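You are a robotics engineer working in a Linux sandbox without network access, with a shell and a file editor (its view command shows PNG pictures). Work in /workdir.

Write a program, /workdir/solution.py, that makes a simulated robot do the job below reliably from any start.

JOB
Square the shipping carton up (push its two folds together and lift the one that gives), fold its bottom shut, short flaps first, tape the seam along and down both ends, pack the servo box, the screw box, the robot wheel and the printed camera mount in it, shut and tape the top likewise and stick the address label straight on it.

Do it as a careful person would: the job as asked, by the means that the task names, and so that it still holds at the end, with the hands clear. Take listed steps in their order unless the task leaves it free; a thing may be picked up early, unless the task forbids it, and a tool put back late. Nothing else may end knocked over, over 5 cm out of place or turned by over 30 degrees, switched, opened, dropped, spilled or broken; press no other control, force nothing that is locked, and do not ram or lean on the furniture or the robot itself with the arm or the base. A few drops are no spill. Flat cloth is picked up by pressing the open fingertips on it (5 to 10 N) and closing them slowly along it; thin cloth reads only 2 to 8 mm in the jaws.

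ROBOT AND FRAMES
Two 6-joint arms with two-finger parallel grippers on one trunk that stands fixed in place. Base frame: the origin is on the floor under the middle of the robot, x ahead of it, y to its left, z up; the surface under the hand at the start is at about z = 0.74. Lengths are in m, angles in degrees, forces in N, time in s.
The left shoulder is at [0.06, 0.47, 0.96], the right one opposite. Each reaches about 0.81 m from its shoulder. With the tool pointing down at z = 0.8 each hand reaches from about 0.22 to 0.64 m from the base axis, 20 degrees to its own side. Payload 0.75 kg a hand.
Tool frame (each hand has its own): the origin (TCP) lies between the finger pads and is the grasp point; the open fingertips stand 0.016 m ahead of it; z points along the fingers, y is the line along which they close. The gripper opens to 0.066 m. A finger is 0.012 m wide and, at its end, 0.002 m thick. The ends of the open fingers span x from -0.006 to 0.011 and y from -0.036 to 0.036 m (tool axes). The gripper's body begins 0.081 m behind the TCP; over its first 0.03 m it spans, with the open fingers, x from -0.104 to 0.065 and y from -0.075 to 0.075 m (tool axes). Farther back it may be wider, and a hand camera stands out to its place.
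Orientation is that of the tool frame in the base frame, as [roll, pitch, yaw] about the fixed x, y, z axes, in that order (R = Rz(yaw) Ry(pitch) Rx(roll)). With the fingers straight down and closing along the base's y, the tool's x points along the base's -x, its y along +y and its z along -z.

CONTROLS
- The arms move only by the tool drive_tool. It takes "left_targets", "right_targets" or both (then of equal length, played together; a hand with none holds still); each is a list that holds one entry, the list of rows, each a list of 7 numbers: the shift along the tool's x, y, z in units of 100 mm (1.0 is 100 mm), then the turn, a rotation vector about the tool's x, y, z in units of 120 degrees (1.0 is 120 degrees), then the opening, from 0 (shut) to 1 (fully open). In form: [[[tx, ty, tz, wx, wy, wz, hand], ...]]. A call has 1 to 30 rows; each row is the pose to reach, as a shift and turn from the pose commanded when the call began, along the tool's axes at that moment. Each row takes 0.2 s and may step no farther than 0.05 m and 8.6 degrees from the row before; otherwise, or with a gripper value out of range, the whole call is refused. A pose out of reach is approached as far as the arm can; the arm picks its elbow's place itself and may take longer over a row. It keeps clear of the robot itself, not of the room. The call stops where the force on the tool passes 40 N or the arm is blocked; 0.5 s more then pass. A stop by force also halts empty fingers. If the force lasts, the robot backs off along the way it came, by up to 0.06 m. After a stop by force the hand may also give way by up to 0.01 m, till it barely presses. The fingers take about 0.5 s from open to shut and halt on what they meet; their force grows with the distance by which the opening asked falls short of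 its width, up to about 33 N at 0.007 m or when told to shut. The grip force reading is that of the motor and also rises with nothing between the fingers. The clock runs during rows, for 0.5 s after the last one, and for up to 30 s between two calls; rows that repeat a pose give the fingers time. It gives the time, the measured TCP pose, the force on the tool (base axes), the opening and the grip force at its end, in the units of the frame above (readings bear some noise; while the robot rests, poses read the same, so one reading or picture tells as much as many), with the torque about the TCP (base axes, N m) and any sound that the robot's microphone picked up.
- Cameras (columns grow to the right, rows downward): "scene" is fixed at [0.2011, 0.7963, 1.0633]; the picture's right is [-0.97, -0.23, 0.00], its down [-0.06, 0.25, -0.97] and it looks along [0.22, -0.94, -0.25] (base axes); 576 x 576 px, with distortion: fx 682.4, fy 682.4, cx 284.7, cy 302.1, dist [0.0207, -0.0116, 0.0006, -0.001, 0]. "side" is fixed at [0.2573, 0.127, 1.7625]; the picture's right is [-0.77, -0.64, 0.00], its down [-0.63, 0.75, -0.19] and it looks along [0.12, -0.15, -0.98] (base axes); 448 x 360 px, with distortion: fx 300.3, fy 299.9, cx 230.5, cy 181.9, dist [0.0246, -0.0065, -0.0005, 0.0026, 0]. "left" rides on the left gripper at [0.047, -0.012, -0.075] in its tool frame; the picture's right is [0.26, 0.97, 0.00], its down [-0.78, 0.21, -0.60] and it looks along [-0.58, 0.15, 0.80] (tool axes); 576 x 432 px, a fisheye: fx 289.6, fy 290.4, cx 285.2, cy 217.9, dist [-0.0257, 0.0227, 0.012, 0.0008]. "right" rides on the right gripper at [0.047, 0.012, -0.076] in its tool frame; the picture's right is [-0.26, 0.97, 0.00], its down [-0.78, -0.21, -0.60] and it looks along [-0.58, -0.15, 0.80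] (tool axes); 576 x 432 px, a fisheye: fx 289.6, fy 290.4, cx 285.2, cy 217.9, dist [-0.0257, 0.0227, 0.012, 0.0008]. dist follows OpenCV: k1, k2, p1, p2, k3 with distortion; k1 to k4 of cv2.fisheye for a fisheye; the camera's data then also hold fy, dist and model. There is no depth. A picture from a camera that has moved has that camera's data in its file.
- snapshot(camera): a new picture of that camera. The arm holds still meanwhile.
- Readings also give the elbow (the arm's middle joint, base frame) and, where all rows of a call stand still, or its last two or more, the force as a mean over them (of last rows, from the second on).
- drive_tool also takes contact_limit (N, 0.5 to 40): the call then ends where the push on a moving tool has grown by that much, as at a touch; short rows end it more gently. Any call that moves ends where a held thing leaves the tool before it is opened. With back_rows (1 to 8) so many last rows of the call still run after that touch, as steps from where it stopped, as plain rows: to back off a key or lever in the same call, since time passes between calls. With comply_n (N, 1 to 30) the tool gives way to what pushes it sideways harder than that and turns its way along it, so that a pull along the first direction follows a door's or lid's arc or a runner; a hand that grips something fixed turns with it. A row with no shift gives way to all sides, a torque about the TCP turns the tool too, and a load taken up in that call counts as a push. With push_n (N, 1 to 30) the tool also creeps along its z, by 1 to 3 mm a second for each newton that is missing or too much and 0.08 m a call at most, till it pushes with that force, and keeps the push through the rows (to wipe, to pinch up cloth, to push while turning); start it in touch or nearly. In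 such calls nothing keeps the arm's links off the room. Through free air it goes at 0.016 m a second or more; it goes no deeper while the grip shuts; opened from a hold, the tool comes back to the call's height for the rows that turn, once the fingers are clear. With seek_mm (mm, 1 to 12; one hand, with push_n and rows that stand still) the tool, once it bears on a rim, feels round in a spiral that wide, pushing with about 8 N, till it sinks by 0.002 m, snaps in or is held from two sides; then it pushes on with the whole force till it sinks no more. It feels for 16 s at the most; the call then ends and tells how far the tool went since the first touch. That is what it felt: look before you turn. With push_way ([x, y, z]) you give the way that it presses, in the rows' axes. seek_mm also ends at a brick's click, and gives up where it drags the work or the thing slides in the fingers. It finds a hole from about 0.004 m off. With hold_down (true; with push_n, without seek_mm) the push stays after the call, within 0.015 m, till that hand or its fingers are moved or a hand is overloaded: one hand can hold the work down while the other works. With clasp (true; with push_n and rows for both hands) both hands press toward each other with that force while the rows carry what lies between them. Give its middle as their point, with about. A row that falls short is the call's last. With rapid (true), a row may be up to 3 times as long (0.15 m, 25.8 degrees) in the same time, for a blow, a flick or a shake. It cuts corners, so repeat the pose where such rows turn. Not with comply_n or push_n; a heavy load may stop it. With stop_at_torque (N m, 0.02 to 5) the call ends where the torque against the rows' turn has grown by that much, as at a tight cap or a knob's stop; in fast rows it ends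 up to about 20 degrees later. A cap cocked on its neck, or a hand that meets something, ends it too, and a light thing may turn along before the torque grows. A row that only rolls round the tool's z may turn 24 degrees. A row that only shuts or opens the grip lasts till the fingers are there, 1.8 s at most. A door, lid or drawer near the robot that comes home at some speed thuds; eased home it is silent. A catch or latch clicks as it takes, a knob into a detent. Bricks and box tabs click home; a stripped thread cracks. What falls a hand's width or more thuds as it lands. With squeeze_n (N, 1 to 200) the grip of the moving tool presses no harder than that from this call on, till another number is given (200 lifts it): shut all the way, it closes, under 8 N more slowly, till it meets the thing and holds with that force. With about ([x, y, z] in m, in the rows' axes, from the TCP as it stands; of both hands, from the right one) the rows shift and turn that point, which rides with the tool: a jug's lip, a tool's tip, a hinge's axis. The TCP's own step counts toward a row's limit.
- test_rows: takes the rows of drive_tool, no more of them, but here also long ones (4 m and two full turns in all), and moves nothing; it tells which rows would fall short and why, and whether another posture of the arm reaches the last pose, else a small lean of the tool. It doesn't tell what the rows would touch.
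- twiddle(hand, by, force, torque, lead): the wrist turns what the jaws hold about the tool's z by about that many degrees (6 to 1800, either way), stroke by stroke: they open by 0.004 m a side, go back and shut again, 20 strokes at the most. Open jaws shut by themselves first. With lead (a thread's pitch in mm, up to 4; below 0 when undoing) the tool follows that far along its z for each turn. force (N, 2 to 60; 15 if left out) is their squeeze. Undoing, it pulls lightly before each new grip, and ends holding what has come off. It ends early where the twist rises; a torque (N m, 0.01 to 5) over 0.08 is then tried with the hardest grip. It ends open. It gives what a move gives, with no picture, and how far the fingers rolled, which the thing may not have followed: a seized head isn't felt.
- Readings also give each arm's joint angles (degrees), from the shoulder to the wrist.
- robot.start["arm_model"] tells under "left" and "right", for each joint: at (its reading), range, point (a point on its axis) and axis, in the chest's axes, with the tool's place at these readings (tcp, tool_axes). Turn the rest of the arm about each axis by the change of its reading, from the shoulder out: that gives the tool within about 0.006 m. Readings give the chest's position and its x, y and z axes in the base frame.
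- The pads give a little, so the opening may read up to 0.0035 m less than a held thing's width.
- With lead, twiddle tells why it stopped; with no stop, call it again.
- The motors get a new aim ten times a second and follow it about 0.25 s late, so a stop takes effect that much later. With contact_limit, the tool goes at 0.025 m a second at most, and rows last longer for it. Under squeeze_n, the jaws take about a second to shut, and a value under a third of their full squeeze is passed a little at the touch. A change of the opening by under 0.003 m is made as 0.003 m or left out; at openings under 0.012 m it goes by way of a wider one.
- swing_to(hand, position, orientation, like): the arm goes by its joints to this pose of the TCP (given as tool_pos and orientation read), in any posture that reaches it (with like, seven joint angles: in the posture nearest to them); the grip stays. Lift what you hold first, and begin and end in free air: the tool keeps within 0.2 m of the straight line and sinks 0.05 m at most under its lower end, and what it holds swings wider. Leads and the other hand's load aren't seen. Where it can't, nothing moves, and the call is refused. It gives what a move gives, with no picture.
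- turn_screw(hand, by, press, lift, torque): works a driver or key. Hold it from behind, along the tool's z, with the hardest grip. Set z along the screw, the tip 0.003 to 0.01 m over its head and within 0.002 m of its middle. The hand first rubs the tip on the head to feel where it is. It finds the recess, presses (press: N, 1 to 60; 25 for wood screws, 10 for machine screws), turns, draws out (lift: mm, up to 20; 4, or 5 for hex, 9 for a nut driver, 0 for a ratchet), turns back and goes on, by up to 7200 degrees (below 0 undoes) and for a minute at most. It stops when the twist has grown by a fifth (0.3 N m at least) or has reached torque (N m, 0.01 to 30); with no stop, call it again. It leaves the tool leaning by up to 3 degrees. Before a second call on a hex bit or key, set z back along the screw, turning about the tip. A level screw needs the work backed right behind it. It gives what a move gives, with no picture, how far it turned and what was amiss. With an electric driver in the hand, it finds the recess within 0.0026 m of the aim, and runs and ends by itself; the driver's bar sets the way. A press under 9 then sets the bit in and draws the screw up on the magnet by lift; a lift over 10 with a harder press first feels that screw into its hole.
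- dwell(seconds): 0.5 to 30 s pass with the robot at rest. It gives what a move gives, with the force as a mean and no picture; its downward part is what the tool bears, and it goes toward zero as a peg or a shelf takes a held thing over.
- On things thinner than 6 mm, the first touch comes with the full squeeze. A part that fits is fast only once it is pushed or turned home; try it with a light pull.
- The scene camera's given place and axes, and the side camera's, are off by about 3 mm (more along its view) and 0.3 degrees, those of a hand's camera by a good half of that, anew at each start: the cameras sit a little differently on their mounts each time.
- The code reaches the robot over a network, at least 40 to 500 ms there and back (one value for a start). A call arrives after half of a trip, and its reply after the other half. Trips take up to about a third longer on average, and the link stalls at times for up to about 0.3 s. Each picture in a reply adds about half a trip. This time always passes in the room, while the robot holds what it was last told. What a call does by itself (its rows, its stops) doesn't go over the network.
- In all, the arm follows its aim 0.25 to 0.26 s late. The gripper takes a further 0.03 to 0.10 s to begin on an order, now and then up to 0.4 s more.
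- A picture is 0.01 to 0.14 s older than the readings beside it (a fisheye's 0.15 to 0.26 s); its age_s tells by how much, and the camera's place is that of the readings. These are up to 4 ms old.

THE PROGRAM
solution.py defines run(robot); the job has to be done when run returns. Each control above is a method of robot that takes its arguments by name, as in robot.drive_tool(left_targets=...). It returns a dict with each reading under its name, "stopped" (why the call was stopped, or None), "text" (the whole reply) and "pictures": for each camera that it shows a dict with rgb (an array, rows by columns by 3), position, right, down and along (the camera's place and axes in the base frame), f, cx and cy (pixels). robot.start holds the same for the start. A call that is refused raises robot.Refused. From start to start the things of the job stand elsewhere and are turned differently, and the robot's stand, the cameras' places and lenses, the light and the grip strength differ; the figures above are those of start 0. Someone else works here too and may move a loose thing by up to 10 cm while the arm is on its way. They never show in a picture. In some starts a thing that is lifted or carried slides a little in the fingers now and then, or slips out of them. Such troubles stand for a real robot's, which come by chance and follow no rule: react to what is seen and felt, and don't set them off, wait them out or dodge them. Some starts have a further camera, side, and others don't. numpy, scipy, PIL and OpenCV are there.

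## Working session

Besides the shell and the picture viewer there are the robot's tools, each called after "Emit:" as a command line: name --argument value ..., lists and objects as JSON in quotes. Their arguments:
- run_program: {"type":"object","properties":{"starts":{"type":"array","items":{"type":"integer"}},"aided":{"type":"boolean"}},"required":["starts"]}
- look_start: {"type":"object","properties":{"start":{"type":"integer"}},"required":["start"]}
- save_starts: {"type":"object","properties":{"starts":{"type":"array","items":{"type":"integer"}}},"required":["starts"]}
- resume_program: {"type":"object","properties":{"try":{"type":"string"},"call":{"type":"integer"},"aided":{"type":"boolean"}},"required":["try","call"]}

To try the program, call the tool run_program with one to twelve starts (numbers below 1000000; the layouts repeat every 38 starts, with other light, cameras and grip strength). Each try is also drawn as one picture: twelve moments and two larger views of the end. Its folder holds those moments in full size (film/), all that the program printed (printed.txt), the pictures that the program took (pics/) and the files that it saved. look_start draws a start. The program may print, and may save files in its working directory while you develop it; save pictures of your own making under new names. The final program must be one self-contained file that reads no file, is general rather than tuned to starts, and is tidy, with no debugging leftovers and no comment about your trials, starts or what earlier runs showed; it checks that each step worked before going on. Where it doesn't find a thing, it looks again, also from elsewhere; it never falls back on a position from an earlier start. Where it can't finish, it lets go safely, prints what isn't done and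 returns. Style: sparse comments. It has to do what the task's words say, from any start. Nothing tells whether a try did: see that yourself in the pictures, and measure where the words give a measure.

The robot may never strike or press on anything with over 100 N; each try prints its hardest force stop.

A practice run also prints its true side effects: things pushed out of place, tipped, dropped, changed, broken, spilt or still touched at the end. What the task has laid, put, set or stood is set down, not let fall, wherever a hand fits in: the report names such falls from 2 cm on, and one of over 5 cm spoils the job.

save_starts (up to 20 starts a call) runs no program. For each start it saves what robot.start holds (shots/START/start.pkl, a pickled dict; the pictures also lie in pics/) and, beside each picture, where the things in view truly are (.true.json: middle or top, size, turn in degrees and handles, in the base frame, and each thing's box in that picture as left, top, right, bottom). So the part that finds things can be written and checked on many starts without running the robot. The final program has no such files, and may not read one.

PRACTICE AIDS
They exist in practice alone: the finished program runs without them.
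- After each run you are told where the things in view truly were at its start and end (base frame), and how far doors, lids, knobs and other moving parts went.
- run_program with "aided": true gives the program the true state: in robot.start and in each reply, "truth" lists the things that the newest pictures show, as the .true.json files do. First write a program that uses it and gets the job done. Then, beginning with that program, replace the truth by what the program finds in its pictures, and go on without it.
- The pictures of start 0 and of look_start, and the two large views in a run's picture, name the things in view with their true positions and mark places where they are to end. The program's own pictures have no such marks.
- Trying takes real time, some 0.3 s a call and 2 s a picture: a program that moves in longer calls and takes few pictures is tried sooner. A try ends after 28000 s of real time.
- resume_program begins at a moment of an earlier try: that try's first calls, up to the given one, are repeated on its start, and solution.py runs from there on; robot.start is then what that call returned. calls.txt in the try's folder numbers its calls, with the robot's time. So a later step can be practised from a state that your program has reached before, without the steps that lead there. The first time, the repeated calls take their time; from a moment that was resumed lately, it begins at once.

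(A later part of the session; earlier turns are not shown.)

View /workdir/v/a.png

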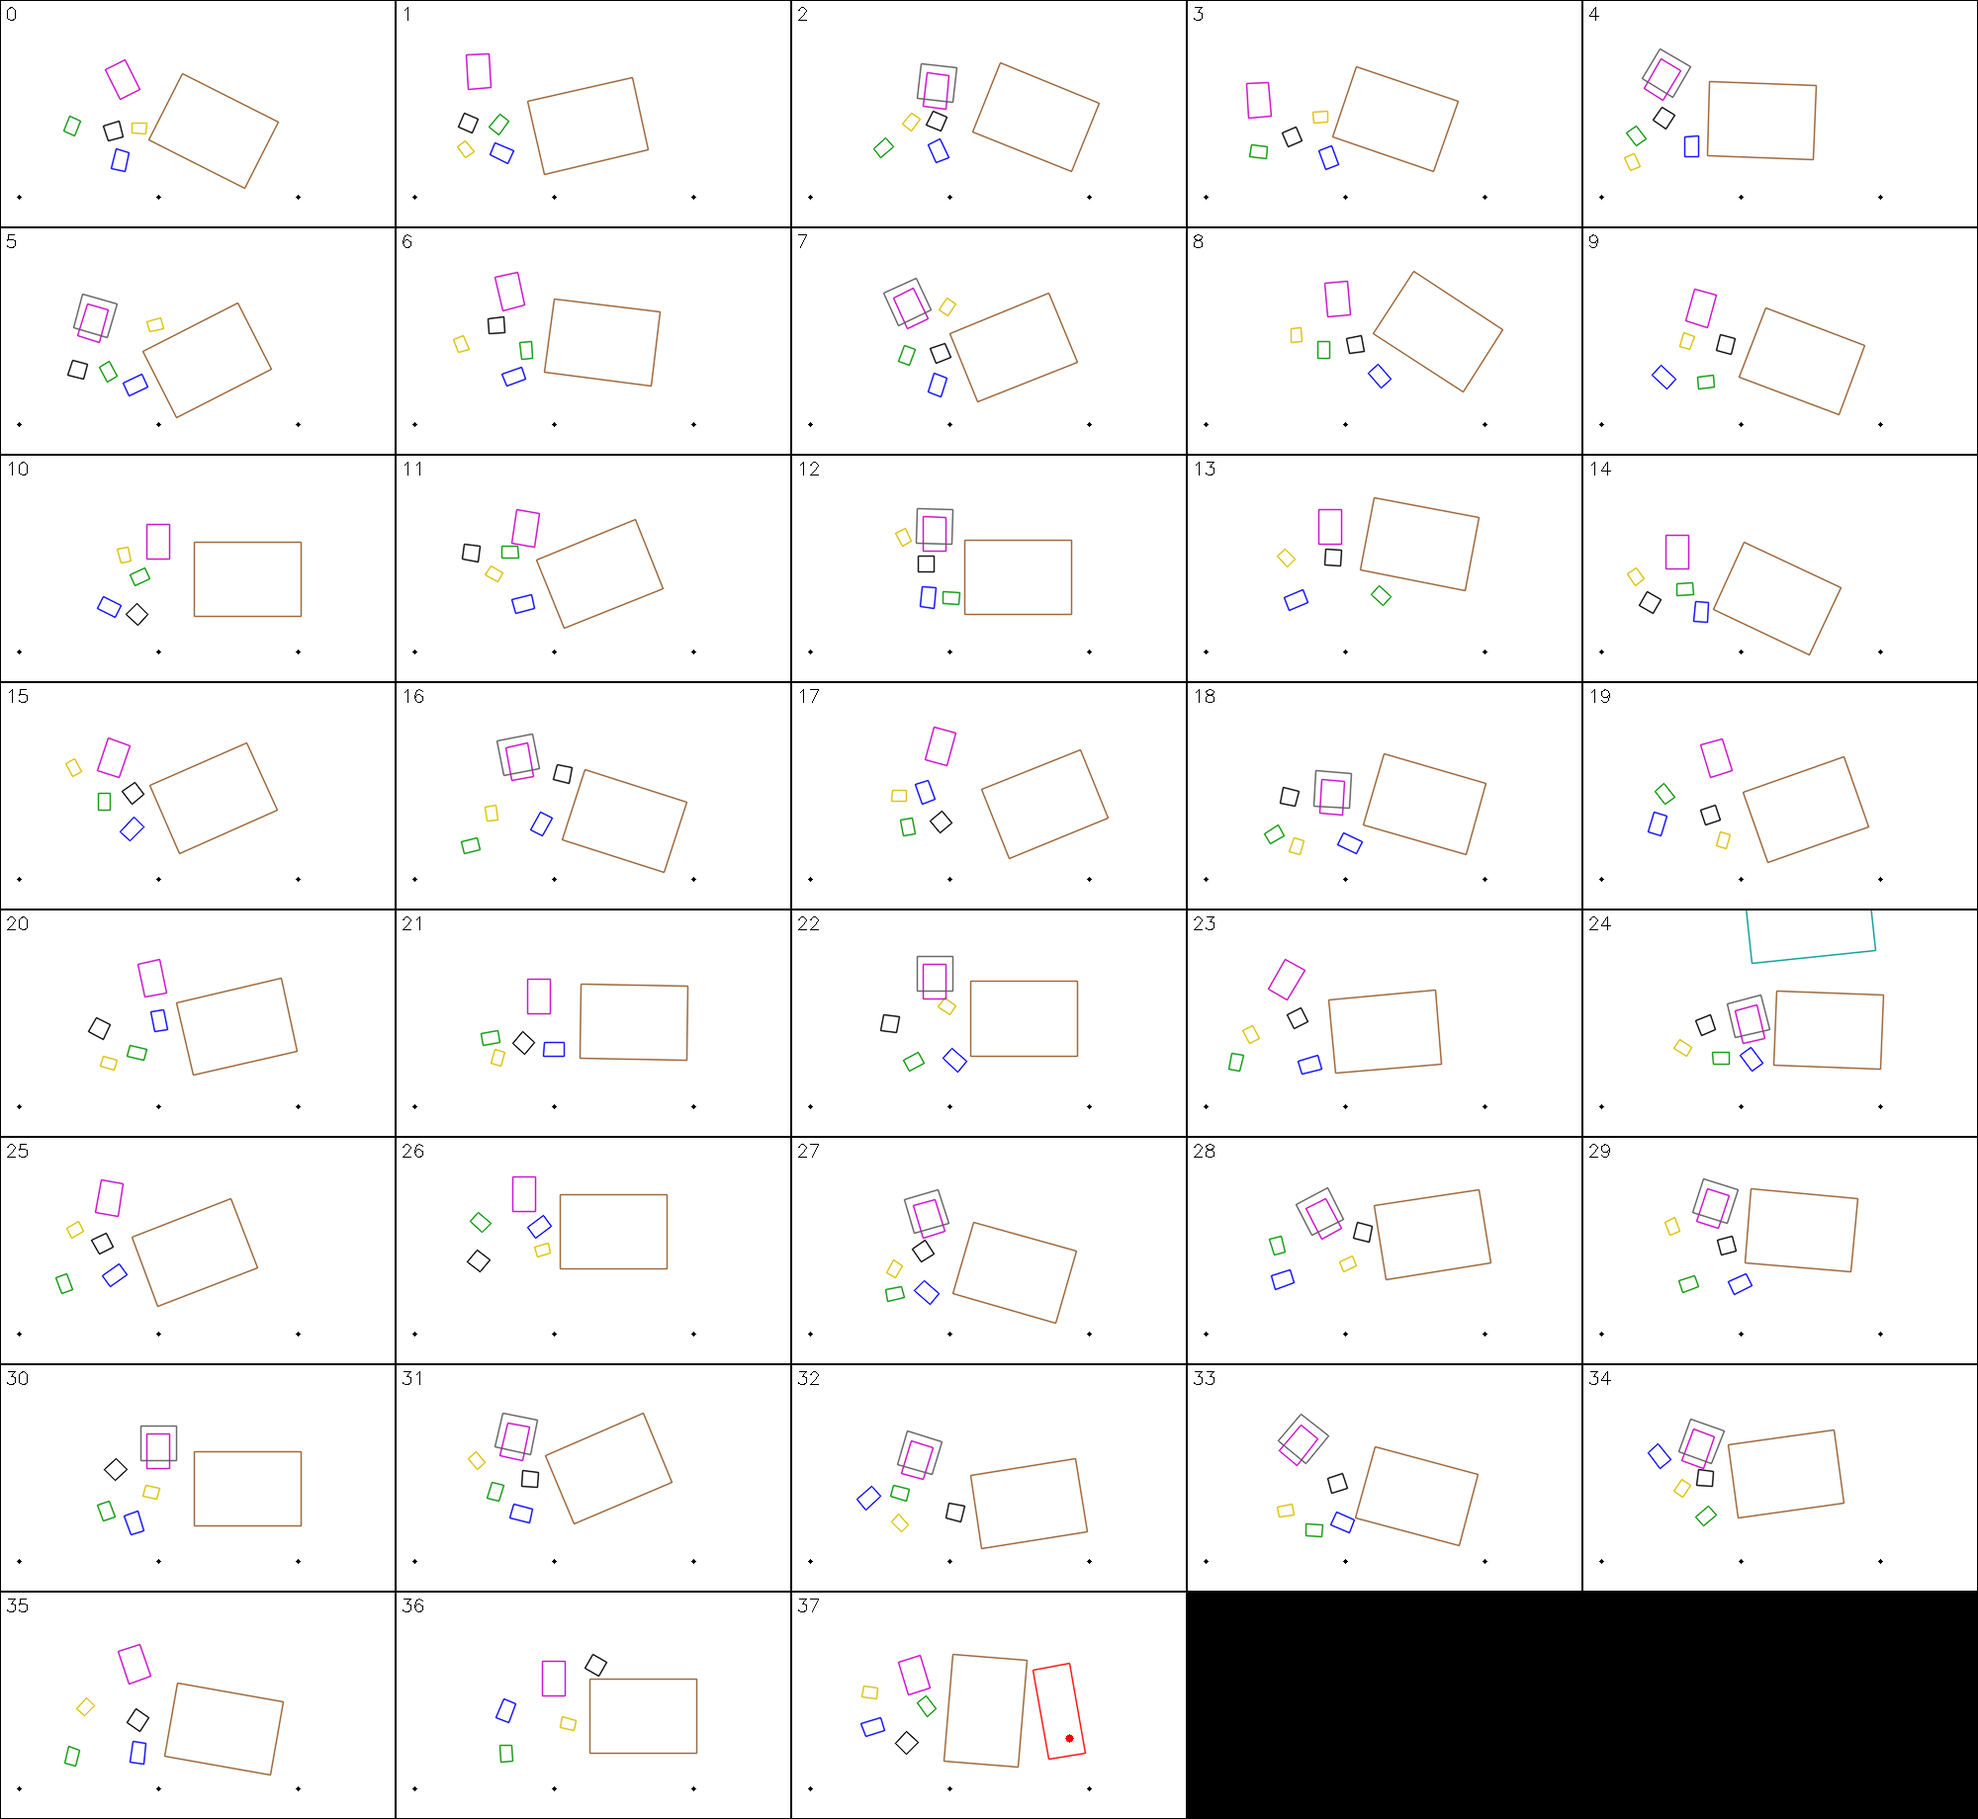

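```bash
cd /workdir; ls; cat src/kin.py src/bot.py
```

```text
__pycache__
chk.py
exp
lay.py
mk.sh
pics
runs
shots
solution.py
src
start0
tab.py
tools.py
v
import math
import time

import cv2
import numpy as np
from scipy.optimize import least_squares
from scipy.spatial.transform import Rotation as Rot

X, Y, Z = np.eye(3)
SIDE = {'left': 1.0, 'right': -1.0}
UPPER, FORE, HAND = 0.30594, 0.3, 0.2
Q_LOW = np.array([-175, -104, 2, -175, -105, -175.0])
Q_HIGH = np.array([175, 70, 178, 175, 126, 175.0])
MIRROR = np.diag([1.0, -1.0, 1.0])


def vec(*a):
    return np.array(a, float)


def unit(v):
    v = np.asarray(v, float)
    return v / np.linalg.norm(v)


def turn(axis, deg):
    return Rot.from_rotvec(unit(axis) * math.radians(deg)).as_matrix()


def heading(deg):
    return vec(math.cos(math.radians(deg)), math.sin(math.radians(deg)), 0)


def bearing(v):
    return math.degrees(math.atan2(v[1], v[0]))


def wrap(deg, period=360):
    return (deg + period / 2) % period - period / 2


def angle_between(Ra, Rb):
    return math.degrees(math.acos(np.clip((np.trace(Ra.T @ Rb) - 1) / 2, -1, 1)))


def frame(z, x=None, y=None):
    z = unit(z)
    if x is not None:
        x = unit(x - z * (z @ x))
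        return np.column_stack([x, np.cross(z, x), z])
    y = unit(y - z * (z @ y))
    return np.column_stack([np.cross(y, z), y, z])


def shoulder(hand):
    return vec(0.06, 0.47 * SIDE[hand], 0.96)


def _rx(a):
    c, s = math.cos(a), math.sin(a)
    return np.array([[1, 0, 0], [0, c, -s], [0, s, c]])


def _ry(a):
    c, s = math.cos(a), math.sin(a)
    return np.array([[c, 0, s], [0, 1, 0], [-s, 0, c]])


def _rz(a):
    c, s = math.cos(a), math.sin(a)
    return np.array([[c, -s, 0], [s, c, 0], [0, 0, 1]])


FLANGE = _ry(math.pi / 2)
CRANK = math.atan2(0.06, 0.3)


def forward(hand, q):
    """TCP, tool axes, elbow and wrist for six joint angles."""
    a = np.radians(q)
    R = _rz(a[0])
    elbow = R @ _ry(a[1] + CRANK) @ vec(0, 0, UPPER)
    R = R @ _ry(a[1] + a[2] - math.pi / 2)
    wrist = elbow + R[:, 0] * FORE
    R = R @ _rx(a[3]) @ _ry(a[4]) @ _rx(a[5]) @ FLANGE
    tcp = wrist + R[:, 2] * HAND
    if hand == 'left':
        tcp, elbow, wrist, R = MIRROR @ tcp, MIRROR @ elbow, MIRROR @ wrist, MIRROR @ R @ MIRROR
    s = shoulder(hand)
    return tcp + s, R, elbow + s, wrist + s


def inverse(hand, p, R):
    """Both elbow-up wrist postures for a pose, not checked against the limits."""
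    p = p - shoulder(hand)
    if hand == 'left':
        p, R = MIRROR @ p, MIRROR @ R @ MIRROR
    w = p - R[:, 2] * HAND
    r, d = math.hypot(w[0], w[1]), np.linalg.norm(w)
    if not 0.05 < d < UPPER + FORE - 1e-4:
        return []
    bend = math.acos((d * d - UPPER ** 2 - FORE ** 2) / (2 * UPPER * FORE))
    lean = math.atan2(r, w[2]) - math.atan2(FORE * math.sin(bend), UPPER + FORE * math.cos(bend))
    q = [math.atan2(w[1], w[0]), lean - CRANK, bend + CRANK]
    W = (_rz(q[0]) @ _ry(q[1] + q[2] - math.pi / 2)).T @ R @ FLANGE.T
    b = math.acos(np.clip(W[0, 0], -1, 1))
    a, c = math.atan2(W[1, 0], -W[2, 0]), math.atan2(W[0, 1], W[0, 2])
    return [np.degrees(q + [a, b, c]),
            np.degrees(q + [wrap(a + math.pi, 2 * math.pi), -b, wrap(c + math.pi, 2 * math.pi)])]


def margin(q):
    m = np.minimum(q - Q_LOW, Q_HIGH - q)
    m[2] = min(m[2], q[2] - 14)
    return m.min()


def follow(hand, q, p, R):
    """The posture for a pose that continues from q."""
    best = None
    for s in inverse(hand, p, R):
        s = q + wrap(s - q)
        if best is None or np.abs(s - q).sum() < np.abs(best - q).sum():
            best = s
    return best


class Failed(Exception):
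    pass


def between(a, b, t):
    """Pose (p, R, opening) part of the way from a to b."""
    step = Rot.from_matrix(a[1].T @ b[1]).as_rotvec()
    return a[0] + (b[0] - a[0]) * t, a[1] @ Rot.from_rotvec(step * t).as_matrix(), a[2] + (b[2] - a[2]) * t


class Arms:
    """Keeps the commanded poses and turns base-frame waypoints into rows."""

    def __init__(self, robot):
        self.robot = robot
        self.last = dict(robot.start)
        self.cmd = {h: self.pose(h) + (min(1.0, self.gap(h) / 0.066),) for h in SIDE}

    def take(self, reply):
        self.last.update({k: v for k, v in reply.items() if k != 'pictures'})
        return reply

    def pose(self, hand):
        R = Rot.from_euler('xyz', self.last[hand + '_orientation'], degrees=True).as_matrix()
        return np.array(self.last[hand + '_tool_pos'], float), R

    def gap(self, hand):
        return self.last[hand + '_finger_gap']

    def joints(self, hand):
        return np.delete(np.array(self.last[hand + '_joint angles'], float), 2)

    def force(self, hand):
        return np.array(self.last[hand + '_ft_force'], float)

    def full(self, hand, way):
        out, now = [], self.cmd[hand]
        for w in way:
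            w = tuple(w) + (None,) * (3 - len(w))
            now = tuple(old if new is None else new for old, new in zip(now, w))
            out.append(now)
        return out

    def move(self, step=0.04, spin=8.0, **kw):
        ways = {h: self.full(h, kw.pop(h)) for h in SIDE if h in kw}
        rows = {h: [] for h in ways}
        prev = {h: self.cmd[h] for h in ways}
        for k in range(max(len(w) for w in ways.values())):
            goal = {h: w[min(k, len(w) - 1)] for h, w in ways.items()}
            n = max(max(np.linalg.norm(goal[h][0] - prev[h][0]) / step,
                        angle_between(goal[h][1], prev[h][1]) / spin) for h in ways)
            n = max(1, math.ceil(n - 1e-6))
            for h in ways:
                rows[h] += [between(prev[h], goal[h], (i + 1) / n) for i in range(n)]
            prev = goal
        total = len(next(iter(rows.values())))
        calls = math.ceil(total / 30)
        size = math.ceil(total / calls)
        for i in range(0, total, size):
            reply = self.drive({h: r[i:i + size] for h, r in rows.items()}, **kw)
            if reply['stopped']:
                break
        return reply

    def drive(self, rows, **kw):
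        args = {}
        for h, poses in rows.items():
            p0, R0, _ = self.cmd[h]
            args[h + '_targets'] = [[
                [*map(float, R0.T @ (p - p0) * 10),
                 *map(float, np.degrees(Rot.from_matrix(R0.T @ R).as_rotvec()) / 120), float(np.clip(g, 0, 1))]
                for p, R, g in poses]]
        reply = self.take(self.robot.drive_tool(**args, **kw))
        for h, poses in rows.items():
            self.cmd[h] = poses[-1]
            if reply['stopped'] or h + ' hand out of reach' in reply['text']:
                self.cmd[h] = self.pose(h) + (poses[-1][2],)
        return reply

    def swing(self, hand, p, R, like=None):
        args = dict(hand=hand, position=[float(v) for v in p],
                    orientation=[float(v) for v in Rot.from_matrix(R).as_euler('xyz', degrees=True)])
        if like is not None:
            args['like'] = [float(v) for v in np.insert(like, 2, 0)]
        reply = self.take(self.robot.swing_to(**args))
        self.cmd[hand] = (np.array(p, float), R, self.cmd[hand][2])
        return reply

    def grip(self, hand, opening, **kw):
        return self.move(**{hand: [(None, None, opening)] * 2}, **kw)

    def look(self, camera):
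        return self.take(self.robot.snapshot(camera=camera))['pictures'][camera]
```

```bash
cd /workdir; cat src/cam.py src/dbg.py exp/util.py; cat tools.py chk.py mk.sh
```

```text
class View:
    """A picture with its camera."""

    def __init__(self, pic):
        self.rgb = np.asarray(pic['rgb'])
        self.eye = np.array(pic['position'], float)
        axes = np.column_stack([pic['right'], pic['down'], pic['along']])
        self.axes = Rot.from_matrix(axes).as_matrix()
        self.f = vec(pic['f'], pic.get('fy', pic['f']))
        self.c = vec(pic['cx'], pic['cy'])
        self.fisheye = pic.get('model') == 'fisheye'
        self.k = np.zeros(5)
        dist = np.ravel(pic.get('dist', ()))
        self.k[:len(dist)] = dist

    def project(self, points):
        q = (np.asarray(points, float) - self.eye) @ self.axes
        k = self.k
        if self.fisheye:
            r = np.hypot(q[..., 0], q[..., 1]) + 1e-12
            t = np.minimum(np.arctan2(r, q[..., 2]), 1.45)
            t2 = t * t
            return q[..., :2] * (t * (1 + t2 * (k[0] + t2 * (k[1] + t2 * (k[2] + t2 * k[3])))) / r)[..., None] * self.f + self.c
        depth = np.maximum(q[..., 2], 1e-3)
        x, y = np.clip(q[..., 0] / depth, -1.5, 1.5), np.clip(q[..., 1] / depth, -1.5, 1.5)
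        r2 = x * x + y * y
        g = 1 + r2 * (k[0] + r2 * (k[1] + r2 * k[4]))
        return np.stack([x * g + 2 * k[2] * x * y + k[3] * (r2 + 2 * x * x),
                         y * g + k[2] * (r2 + 2 * y * y) + 2 * k[3] * x * y], -1) * self.f + self.c

    def rays(self, pixels):
        d = (np.asarray(pixels, float) - self.c) / self.f
        k = self.k
        if self.fisheye:
            r = np.linalg.norm(d, axis=-1) + 1e-12
            t = r.copy()
            for _ in range(8):
                t2 = t * t
                t = t - (t * (1 + t2 * (k[0] + t2 * (k[1] + t2 * (k[2] + t2 * k[3])))) - r) / (
                    1 + t2 * (3 * k[0] + t2 * (5 * k[1] + t2 * (7 * k[2] + t2 * 9 * k[3]))))
            q = np.concatenate([d * (np.sin(t) / r)[..., None], np.cos(t)[..., None]], -1)
        else:
            K = np.eye(3)
            u = cv2.undistortPoints(d.reshape(-1, 1, 2), K, k).reshape(d.shape)
            q = np.concatenate([u, np.ones(u.shape[:-1] + (1,))], -1)
            q /= np.linalg.norm(q, axis=-1, keepdims=True)
        return q @ self.axes.T

    def on_plane(self, pixels, point, normal=Z):
        d = self.rays(pixels)
        return self.eye + d * (((point - self.eye) @ normal) / (d @ normal))[..., None]

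    def sample(self, points, image=None):
        px = self.project(points).astype(np.float32)
        return cv2.remap(self.rgb if image is None else image, px[..., 0], px[..., 1], cv2.INTER_LINEAR)


np.set_printoptions(precision=4, suppress=True, linewidth=200)
DOWN = frame(-Z, x=-X)


def truth(A, cams=()):
    for c in cams:
        A.look(c)
    return {t['name'].replace('shipping carton ', ''): t for t in A.last.get('truth', [])}


def extra(reply):
    keep = []
    for l in reply['text'].split('\n'):
        if not l.startswith(('left_', 'right_', 'chest', 'time_s')) and 'joints allow' not in l:
            keep.append(l)
    return keep


def show(A, tag='', reply=None, hands=('left', 'right')):
    s = '[%s] t=%.1f' % (tag, A.last['time_s'])
    for h in hands:
        p, R = A.pose(h)
        s += '\n   %s p=%s lag=%s dR=%.1f F=%s gap=%.4f q=%s' % (h[0], p, ((A.cmd[h][0] - p) * 1000).round(1), angle_between(R, A.cmd[h][1]), A.force(h), A.gap(h), A.joints(h))
    if reply is not None and extra(reply):
        s += '\n   ' + ' | '.join(extra(reply))
    print(s)


def carton_state(A, cams=()):
    T = truth(A, cams)
    c = T.get('shipping carton')
    s = 'carton %s yaw %s tilt %s ' % (c['centre'], c.get('yaw'), c.get('tilt')) if c else ''
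    s += ' '.join('%s=%.0f' % (''.join(w[0] for w in k.split()), t['now']) for k, t in sorted(T.items()) if 'now' in t)
    print('   ', s)
    return T


import json as _json, os as _os, glob as _glob
_plain_take, _plain_init = Arms.take, Arms.__init__
_LOG = []


def _log_state(A):
    with open('cmds.jsonl', 'a') as f:
        f.write(_json.dumps({'t': A.last['time_s'], 'cmd': {h: [c[0].tolist(), c[1].tolist(), c[2]] for h, c in A.cmd.items()}}) + '\n')


def _wrap(name):
    plain = getattr(Arms, name)

    def f(self, *a, **k):
        r = plain(self, *a, **k)
        _log_state(self)
        return r
    setattr(Arms, name, f)


_wrap('drive'); _wrap('swing')


def resume_cmd(A, name):
    best = None
    for l in open('/workdir/runs/%s/cmds.jsonl' % name):
        j = _json.loads(l)
        if j['t'] <= A.last['time_s'] + 0.05:
            best = j
    A.cmd = {h: (np.array(c[0]), np.array(c[1]), c[2]) for h, c in best['cmd'].items()}
    _log_state(A)


def goto(A, h, p, R, quiet=True):
    sols = [q for q in inverse(h, p, R) if margin(q) > 0]
    if not sols:
        print('no ik', p, inverse(h, p, R)); return False
    q = min(sols, key=lambda q: np.abs(q - A.joints(h)).sum())
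    try:
        r = A.swing(h, p, R, q)
        if not quiet or extra(r): show(A, 'swing', r, [h])
    except A.robot.Refused as e:
        print('refused', e); return False
    return True


def settle(A, n=1, **goals):
    for _ in range(n):
        r = A.move(**{h: [(A.cmd[h][0] + p - A.pose(h)[0], R @ A.pose(h)[1].T @ A.cmd[h][1])] for h, (p, R) in goals.items()})
    return r


def slant(d, elev):
    return unit(d) * math.cos(math.radians(elev)) - Z * math.sin(math.radians(elev))


def touch_down(A, h, p, R, top=0.02, stepz=0.003, maxd=0.03):
    """lower till the tool stops following; returns commanded z offset at touch"""
    A.move(**{h: [(p + top * Z, R)]})
    z = A.pose(h)[0][2]
    d = top
    while d > top - maxd - 0.01:
        d -= stepz
        A.move(**{h: [(p + d * Z, R)]})
        lag = A.cmd[h][0][2] - A.pose(h)[0][2]
        if lag < -0.001:
            break
    return A.pose(h)[0][2]


ROLLER = vec(0.141, -0.05, 0)


def gunR(d, phi):
    a = -(d * math.cos(math.radians(phi)) + Z * math.sin(math.radians(phi))); c = np.cross(Z, d)
    return np.column_stack([a, np.cross(c, a), c])


def gun_state(A, Tp, TR, tag=''):
    g = truth(A).get('red tape gun')
    p, R = A.pose('right')
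    G = R @ TR.T; o = p - G @ Tp
    lag = (A.cmd['right'][0] + A.cmd['right'][1] @ TR.T @ (ROLLER - Tp)) - (o + G @ ROLLER)
    s = '%s t=%.0f roller %s lag %s F %s gap %.4f' % (tag, A.last['time_s'], (o + G @ ROLLER).round(3), (lag * 1000).round(0), A.force('right'), A.gap('right'))
    if g:
        s += ' true-est centre %s handle %s' % (((np.array(g['centre']) - o) * 1000).round(0), ((np.array(g['handles'][0]) - o - G @ vec(-0.094, -0.018, 0)) * 1000).round(0))
    print(s, [e for e in extra(A.last) if 'stops so far' not in e])


def gun_in_tool(A):
    g = truth(A).get('red tape gun')
    if not g:
        return None
    p, R = A.pose('right')
    c = R.T @ (np.array(g['centre']) - p); h = R.T @ (np.array(g['handles'][0]) - p)
    ang = math.degrees(math.atan2(c[0] - h[0], c[2] - h[2]))
    roll = math.degrees(math.asin((c[1] - h[1]) / np.linalg.norm(c - h))) - 10.85
    return 'h %s pitch %.1f roll %.1f' % ((h * 1000).round(0), ang, roll)


def cam_in_tool(h):
    s = SIDE[h]
    return vec(0.047, -0.012 * s, -0.075), Rot.from_matrix(np.column_stack([[0.26 * s, 0.97, 0], [-0.78, 0.21 * s, -0.6], [-0.58, 0.15 * s, 0.8]])).as_matrix()


def aim(h, eye, target, up=Z, above=12):
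    """tool pose with the camera at eye and target `above` degrees over the picture's middle"""
    o, C = cam_in_tool(h)
    along = unit(target - eye)
    W = frame(along, y=-up)
    W = turn(W[:, 0], -above) @ W
    R = W @ C.T
    return eye - R @ o, R


def st(A, tag, r=None):
    p, R = A.pose('right')
    ro = p + R @ vec(0, -0.032, 0.226)
    c = truth(A).get('shipping carton')
    print(tag, 't=%.0f' % A.last['time_s'], 'ro', ro.round(3), 'lag', ((A.cmd['right'][0] - p) * 1000).round(0), 'F', A.force('right').round(0), 'dR %.1f' % angle_between(R, A.cmd['right'][1]), gun_in_tool(A), c and c['centre'], [e for e in extra(A.last) if 'stops so far' not in e] or '')


RO = vec(0, -0.032, 0.226)


def inline(u, phi):
    """tool axes for the in-line gun: travel u, handle phi over the travel direction"""
    z = -(u * math.cos(math.radians(phi)) + Z * math.sin(math.radians(phi)))
    return frame(z, x=np.cross(u, Z))


def world_pitch(A, u):
    g = truth(A).get('red tape gun')
    d = unit(np.array(g['centre']) - np.array(g['handles'][0]))
    return math.degrees(math.asin(d @ np.cross(Z, u)))


def tube(A):
    T = truth(A)
    c = T['shipping carton']
    u = heading(c['yaw']); p = np.array(c['centre']); p[2] = 0.743
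    th = T['left wall']['now'] if 'left wall' in T else 180 - T['back wall']['now']
    return p, u, th


def corner(p, u, th, out=0.003):
    t = math.radians(th)
    return p + (0.105 + 0.15 * math.cos(t) + out) * u + (0.15 * math.sin(t) + out) * Z
import cv2, numpy as np, json, pickle, glob, os
def mont(files, out, cols=3, scale=1.0, labels=None):
    ims=[cv2.imread(f) if isinstance(f,str) else f for f in files]
    ims=[cv2.resize(i,None,fx=scale,fy=scale,interpolation=cv2.INTER_CUBIC if scale>1 else cv2.INTER_AREA) if scale!=1 else i.copy() for i in ims]
    h=max(i.shape[0] for i in ims); w=max(i.shape[1] for i in ims)
    rows=(len(ims)+cols-1)//cols
    M=np.zeros((rows*h,cols*w,3),np.uint8)
    for k,i in enumerate(ims):
        if labels: cv2.putText(i,str(labels[k]),(4,16),cv2.FONT_HERSHEY_SIMPLEX,0.5,(0,255,255),1)
        M[(k//cols)*h:(k//cols)*h+i.shape[0],(k%cols)*w:(k%cols)*w+i.shape[1]]=i
    cv2.imwrite(out,M)
exec(open('/workdir/src/kin.py').read()); exec(open('/workdir/src/cam.py').read())
np.set_printoptions(precision=4, suppress=True, linewidth=200)
def load(f):
    j=json.load(open(f[:-4]+'.json')); j['rgb']=cv2.imread(f)[...,::-1].copy(); return View(j)
def topdown(v,c,z,half,res=0.0005,yaw=0,grid=0.02):
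    # image up = heading(yaw), left = +90
    n=int(half/res); a=np.arange(-n,n)*res
    u=heading(yaw); w=heading(yaw+90)
    P=np.array([c[0],c[1],z])-a[:,None,None]*u-a[None,:,None]*w
    im=v.sample(P)[...,::-1].copy()
    if grid:
        for k in range(-int(half/grid),int(half/grid)+1):
            for l in range(-int(half/grid),int(half/grid)+1):
                cv2.circle(im,(int(n+k*grid/res),int(n+l*grid/res)),2 if k*l==0 else 1,(255,255,0),-1)
    return im
def last(pat=''):
    return sorted(glob.glob('/workdir/runs/*'+pat),key=lambda d:(int(os.path.basename(d).split('_')[0]),d))[-1]
def pics(d=None,cams=('',),out='v/a.png',cols=4,scale=0.7,skip0=True,sel=None,crop=None):
    d=d or last()
    f=[x for x in sorted(glob.glob(d+'/pics/*.png')) if any(c in os.path.basename(x) for c in cams) and not(skip0 and os.path.basename(x).startswith('000'))]
    if sel is not None: f=f[sel] if isinstance(sel,slice) else [f[i] for i in sel]
    ims=[cv2.imread(x) for x in f]
    if crop: ims=[i[crop[1]:crop[3],crop[0]:crop[2]] for i in ims]
    mont(ims,out,cols,scale,[os.path.basename(x)[:-4] for x in f]); print(d,len(f))
from tools import *
exec(open('/workdir/src/bot.py').read()); DOWN = frame(-Z, x=-X); exec(open('/workdir/exp/util.py').read())
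def ik(h,p,R):
    return [(q.round(0),round(margin(q))) for q in inverse(h,p,R)]
#!/bin/bash
# mk.sh file... : builds solution.py from src parts
cd /workdir; cat "$@" > solution.py; python3 -m py_compile solution.py
```

```bash
cd /workdir; cat exp/e9.py; echo ------; cat exp/e10.py; echo -----; cat exp/e7.py; ls exp runs; cat start0/pics/000_scene.json; ls start0/pics
```

```text
def run(robot):
    A = Arms(robot)
    resume_cmd(A, '018_start1')
    A.look('side')
    p, u, th = tube(A); w = np.cross(Z, u)
    g = 0.04
    def at(t, load, el, back=0.0):
        R = frame(slant(-u, el), x=-w)
        s = np.interp(t, (50, 90, 130), (0.045, 0.033, 0.022))
        up = R[:, 1] * np.sign(R[2, 1])
        tip = corner(p, u, t) - s * u
        radial = -(math.cos(math.radians(t)) * u + math.sin(math.radians(t)) * Z) if t < 90 else -Z
        return (tip - up * g / 2 - R[:, 2] * (0.016 + back) + load * radial, R, g / 0.066)
    A.move(right=[at(th, 0, 55, 0.05)], left=[(A.pose('left')[0] + 0.004 * u + 0.001 * Z,)])
    A.move(right=[at(th, 0, 55)], step=0.01); carton_state(A); A.look('scene')
    for t, load in ((50, 0.008), (65, 0.012), (80, 0.02)):
        r = A.move(right=[at(t - 7, load, 55), at(t, load, 55)], step=0.01); show(A, 'th %d' % t, r)
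        carton_state(A)
    A.look('scene')
    r = A.move(left=[(A.cmd['left'][0] - 0.05 * u + 0.05 * Z,), (A.cmd['left'][0] - 0.12 * u + 0.15 * Z,)], step=0.02); carton_state(A)
    for t, load, el in ((95, 0.02, 58), (110, 0.015, 62), (125, 0.008, 66)):
        r = A.move(right=[at(t - 7, load, el), at(t, load, el)], step=0.01); show(A, 'th %d' % t, r, ['right'])
        carton_state(A)
    A.look('scene')
    A.take(robot.dwell(seconds=8)); carton_state(A)
    for t in (110, 95, 80):
        r = A.move(right=[at(t + 7, 0.0, 62), at(t, -0.003, 62)], step=0.01); print(t, end=''); carton_state(A)
    r = A.move(right=[at(80, 0, 62, 0.06)], step=0.02); carton_state(A)
    A.look('scene')
------


def run(robot):
    A = Arms(robot)
    p, u, th = tube(A); w = np.cross(Z, u)
    g = 0.038
    A.move(left=[(None, None, 0)], right=[(None, None, g / 0.066)])
    RL = frame(slant(u, 55), x=-w)
    tipL = p - 0.120 * u - 0.003 * Z
    pL = tipL - RL[:, 2] * 0.016
    def fork(tip, el):
        R = frame(slant(-u, el), x=-w)
        up = R[:, 1] * np.sign(R[2, 1])
        return tip + up * g / 2 - R[:, 2] * 0.016, R
    pR, RR = fork(p + 0.275 * u - 0.003 * Z, 60)
    goto(A, 'left', pL + 0.04 * Z, RL); goto(A, 'right', pR + 0.04 * Z, RR)
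    zl = touch_down(A, 'left', pL, RL, 0.01); zr = touch_down(A, 'right', pR, RR, 0.01)
    print('touch', zl - pL[2], zr - pR[2])
    pL[2] = zl + 0.002; pR[2] = zr + 0.002
    r = A.move(left=[(pL + 0.03 * u,)], right=[(pR - 0.04 * u,)], step=0.005); show(A, 'in', r); carton_state(A)
    r = A.move(right=[(pR - 0.055 * u,)], step=0.005); show(A, 'in', r); carton_state(A)
    A.look('scene'); A.look('side')
    p, u2, th = tube(A)
    rel = A.pose('right')[0] - corner(p, u, th); print('rel', rel @ u, rel[2])
    def at(t, over, down=0.0):
        return (corner(p, u, t) + rel - over * u - down * Z, RR)
    for t, over, down in ((8, 0.035, -0.008), (16, 0.03, -0.008), (30, 0.022, -0.006), (50, 0.015, -0.002), (68, 0.012, 0.003), (82, 0.012, 0.004)):
        r = A.move(right=[at(t - 4, over, down), at(t, over, down)], step=0.01); show(A, 'th %d' % t, r, ['right'])
        carton_state(A)
    r = A.move(right=[at(84, 0.018, 0.02)], step=0.005); show(A, 'load', r); carton_state(A); A.look('scene')
    r = A.move(left=[(A.cmd['left'][0] - 0.03 * u + 0.0 * Z,), (A.cmd['left'][0] - 0.06 * u + 0.05 * Z,), (A.cmd['left'][0] - 0.12 * u + 0.15 * Z,)], step=0.02); carton_state(A)
    for t, over, down in ((100, 0.012, 0.02), (115, 0.005, 0.016), (130, 0.0, 0.012)):
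        r = A.move(right=[at(t - 7, over, down), at(t, over, down)], step=0.01); show(A, 'th %d' % t, r, ['right'])
        carton_state(A)
    A.look('scene')
    A.take(robot.dwell(seconds=8)); carton_state(A)
    for t in (110, 95, 80):
        r = A.move(right=[at(t + 7, -0.003, 0.002), at(t, -0.003, -0.003)], step=0.01); print(t, end=''); carton_state(A)
    r = A.move(right=[at(80, -0.03, -0.05)], step=0.02); carton_state(A)
    A.look('scene')
-----


def run(robot):
    A = Arms(robot)
    goto(A, 'right', vec(0.45, -0.42, 0.92), DOWN)
    T = truth(A, ['right'])
    g = np.array(T['red tape gun']['centre']); G = turn(Z, T['red tape gun']['yaw'])
    TR = frame(slant(X, 75), x=-X); Tp = vec(-0.085, -0.018, 0.0)
    p, R = g + G @ Tp, G @ TR
    A.move(right=[(p + 0.07 * Z, R, 0.7)])
    A.move(right=[(p + 0.003 * Z, R)], step=0.02)
    A.grip('right', 0); print(gun_in_tool(A))
    a = G[:, 0]
    for th in (15, 30, 45, 60, 75):
        t = math.radians(th)
        A.move(right=[(p + 0.23 * ((1 - math.cos(t)) * a * 0.5 + math.sin(t) * Z) + 0.01 * Z, R)], step=0.02); print(th, gun_in_tool(A), A.gap('right'))
    p1 = A.cmd['right'][0] + 0.05 * Z
    A.move(right=[(p1, R)]); print(gun_in_tool(A)); A.look('right')
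    for el in (65, 55):
        A.move(right=[(p1, G @ frame(slant(X, el), x=-X))]); print('el', el, gun_in_tool(A))
    A.move(right=[(p1, G @ DOWN)]); print('down', gun_in_tool(A))
    for sq in (20, 12, 8):
        A.grip('right', 0, squeeze_n=sq); A.take(robot.dwell(seconds=1)); print('sq', sq, gun_in_tool(A), A.gap('right'), A.last['right_gripper_force'])
    A.grip('right', 0, squeeze_n=200); print(gun_in_tool(A), A.last['right_gripper_force'])
    A.move(right=[(vec(0.42, -0.2, 1.04), turn(Z, 13) @ DOWN)], step=0.03); print(gun_in_tool(A)); show(A, '', None, ['right'])
    A.look('right'); A.look('scene')
exp:
e1.py
e10.py
e2.py
e3.py
e4.py
e5.py
e6.py
e7.py
e8.py
e9.py
util.py

runs:
003_start1
005_start1
006_start1
007_start1
008_start1
009_start1
010_start1
011_start1
012_start1
013_start1
014_start1
015_start1
016_start1
017_start1
018_start1
019_start1
020_start1
021_start1
022_start1
{"position": [0.2011, 0.7963, 1.0633], "right": [-0.9729, -0.2312, 0.0], "down": [-0.0589, 0.2479, -0.967], "along": [0.2235, -0.9408, -0.2548], "f": 682.4, "cx": 284.7, "cy": 302.1, "fy": 682.4, "dist": [0.0207, -0.0116, 0.0006, -0.001, 0], "model": "radial", "age_s": 0.096}000_left.json
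000_left.png
000_right.json
000_right.png
000_scene.json
000_scene.png
000_side.json
000_side.png
```

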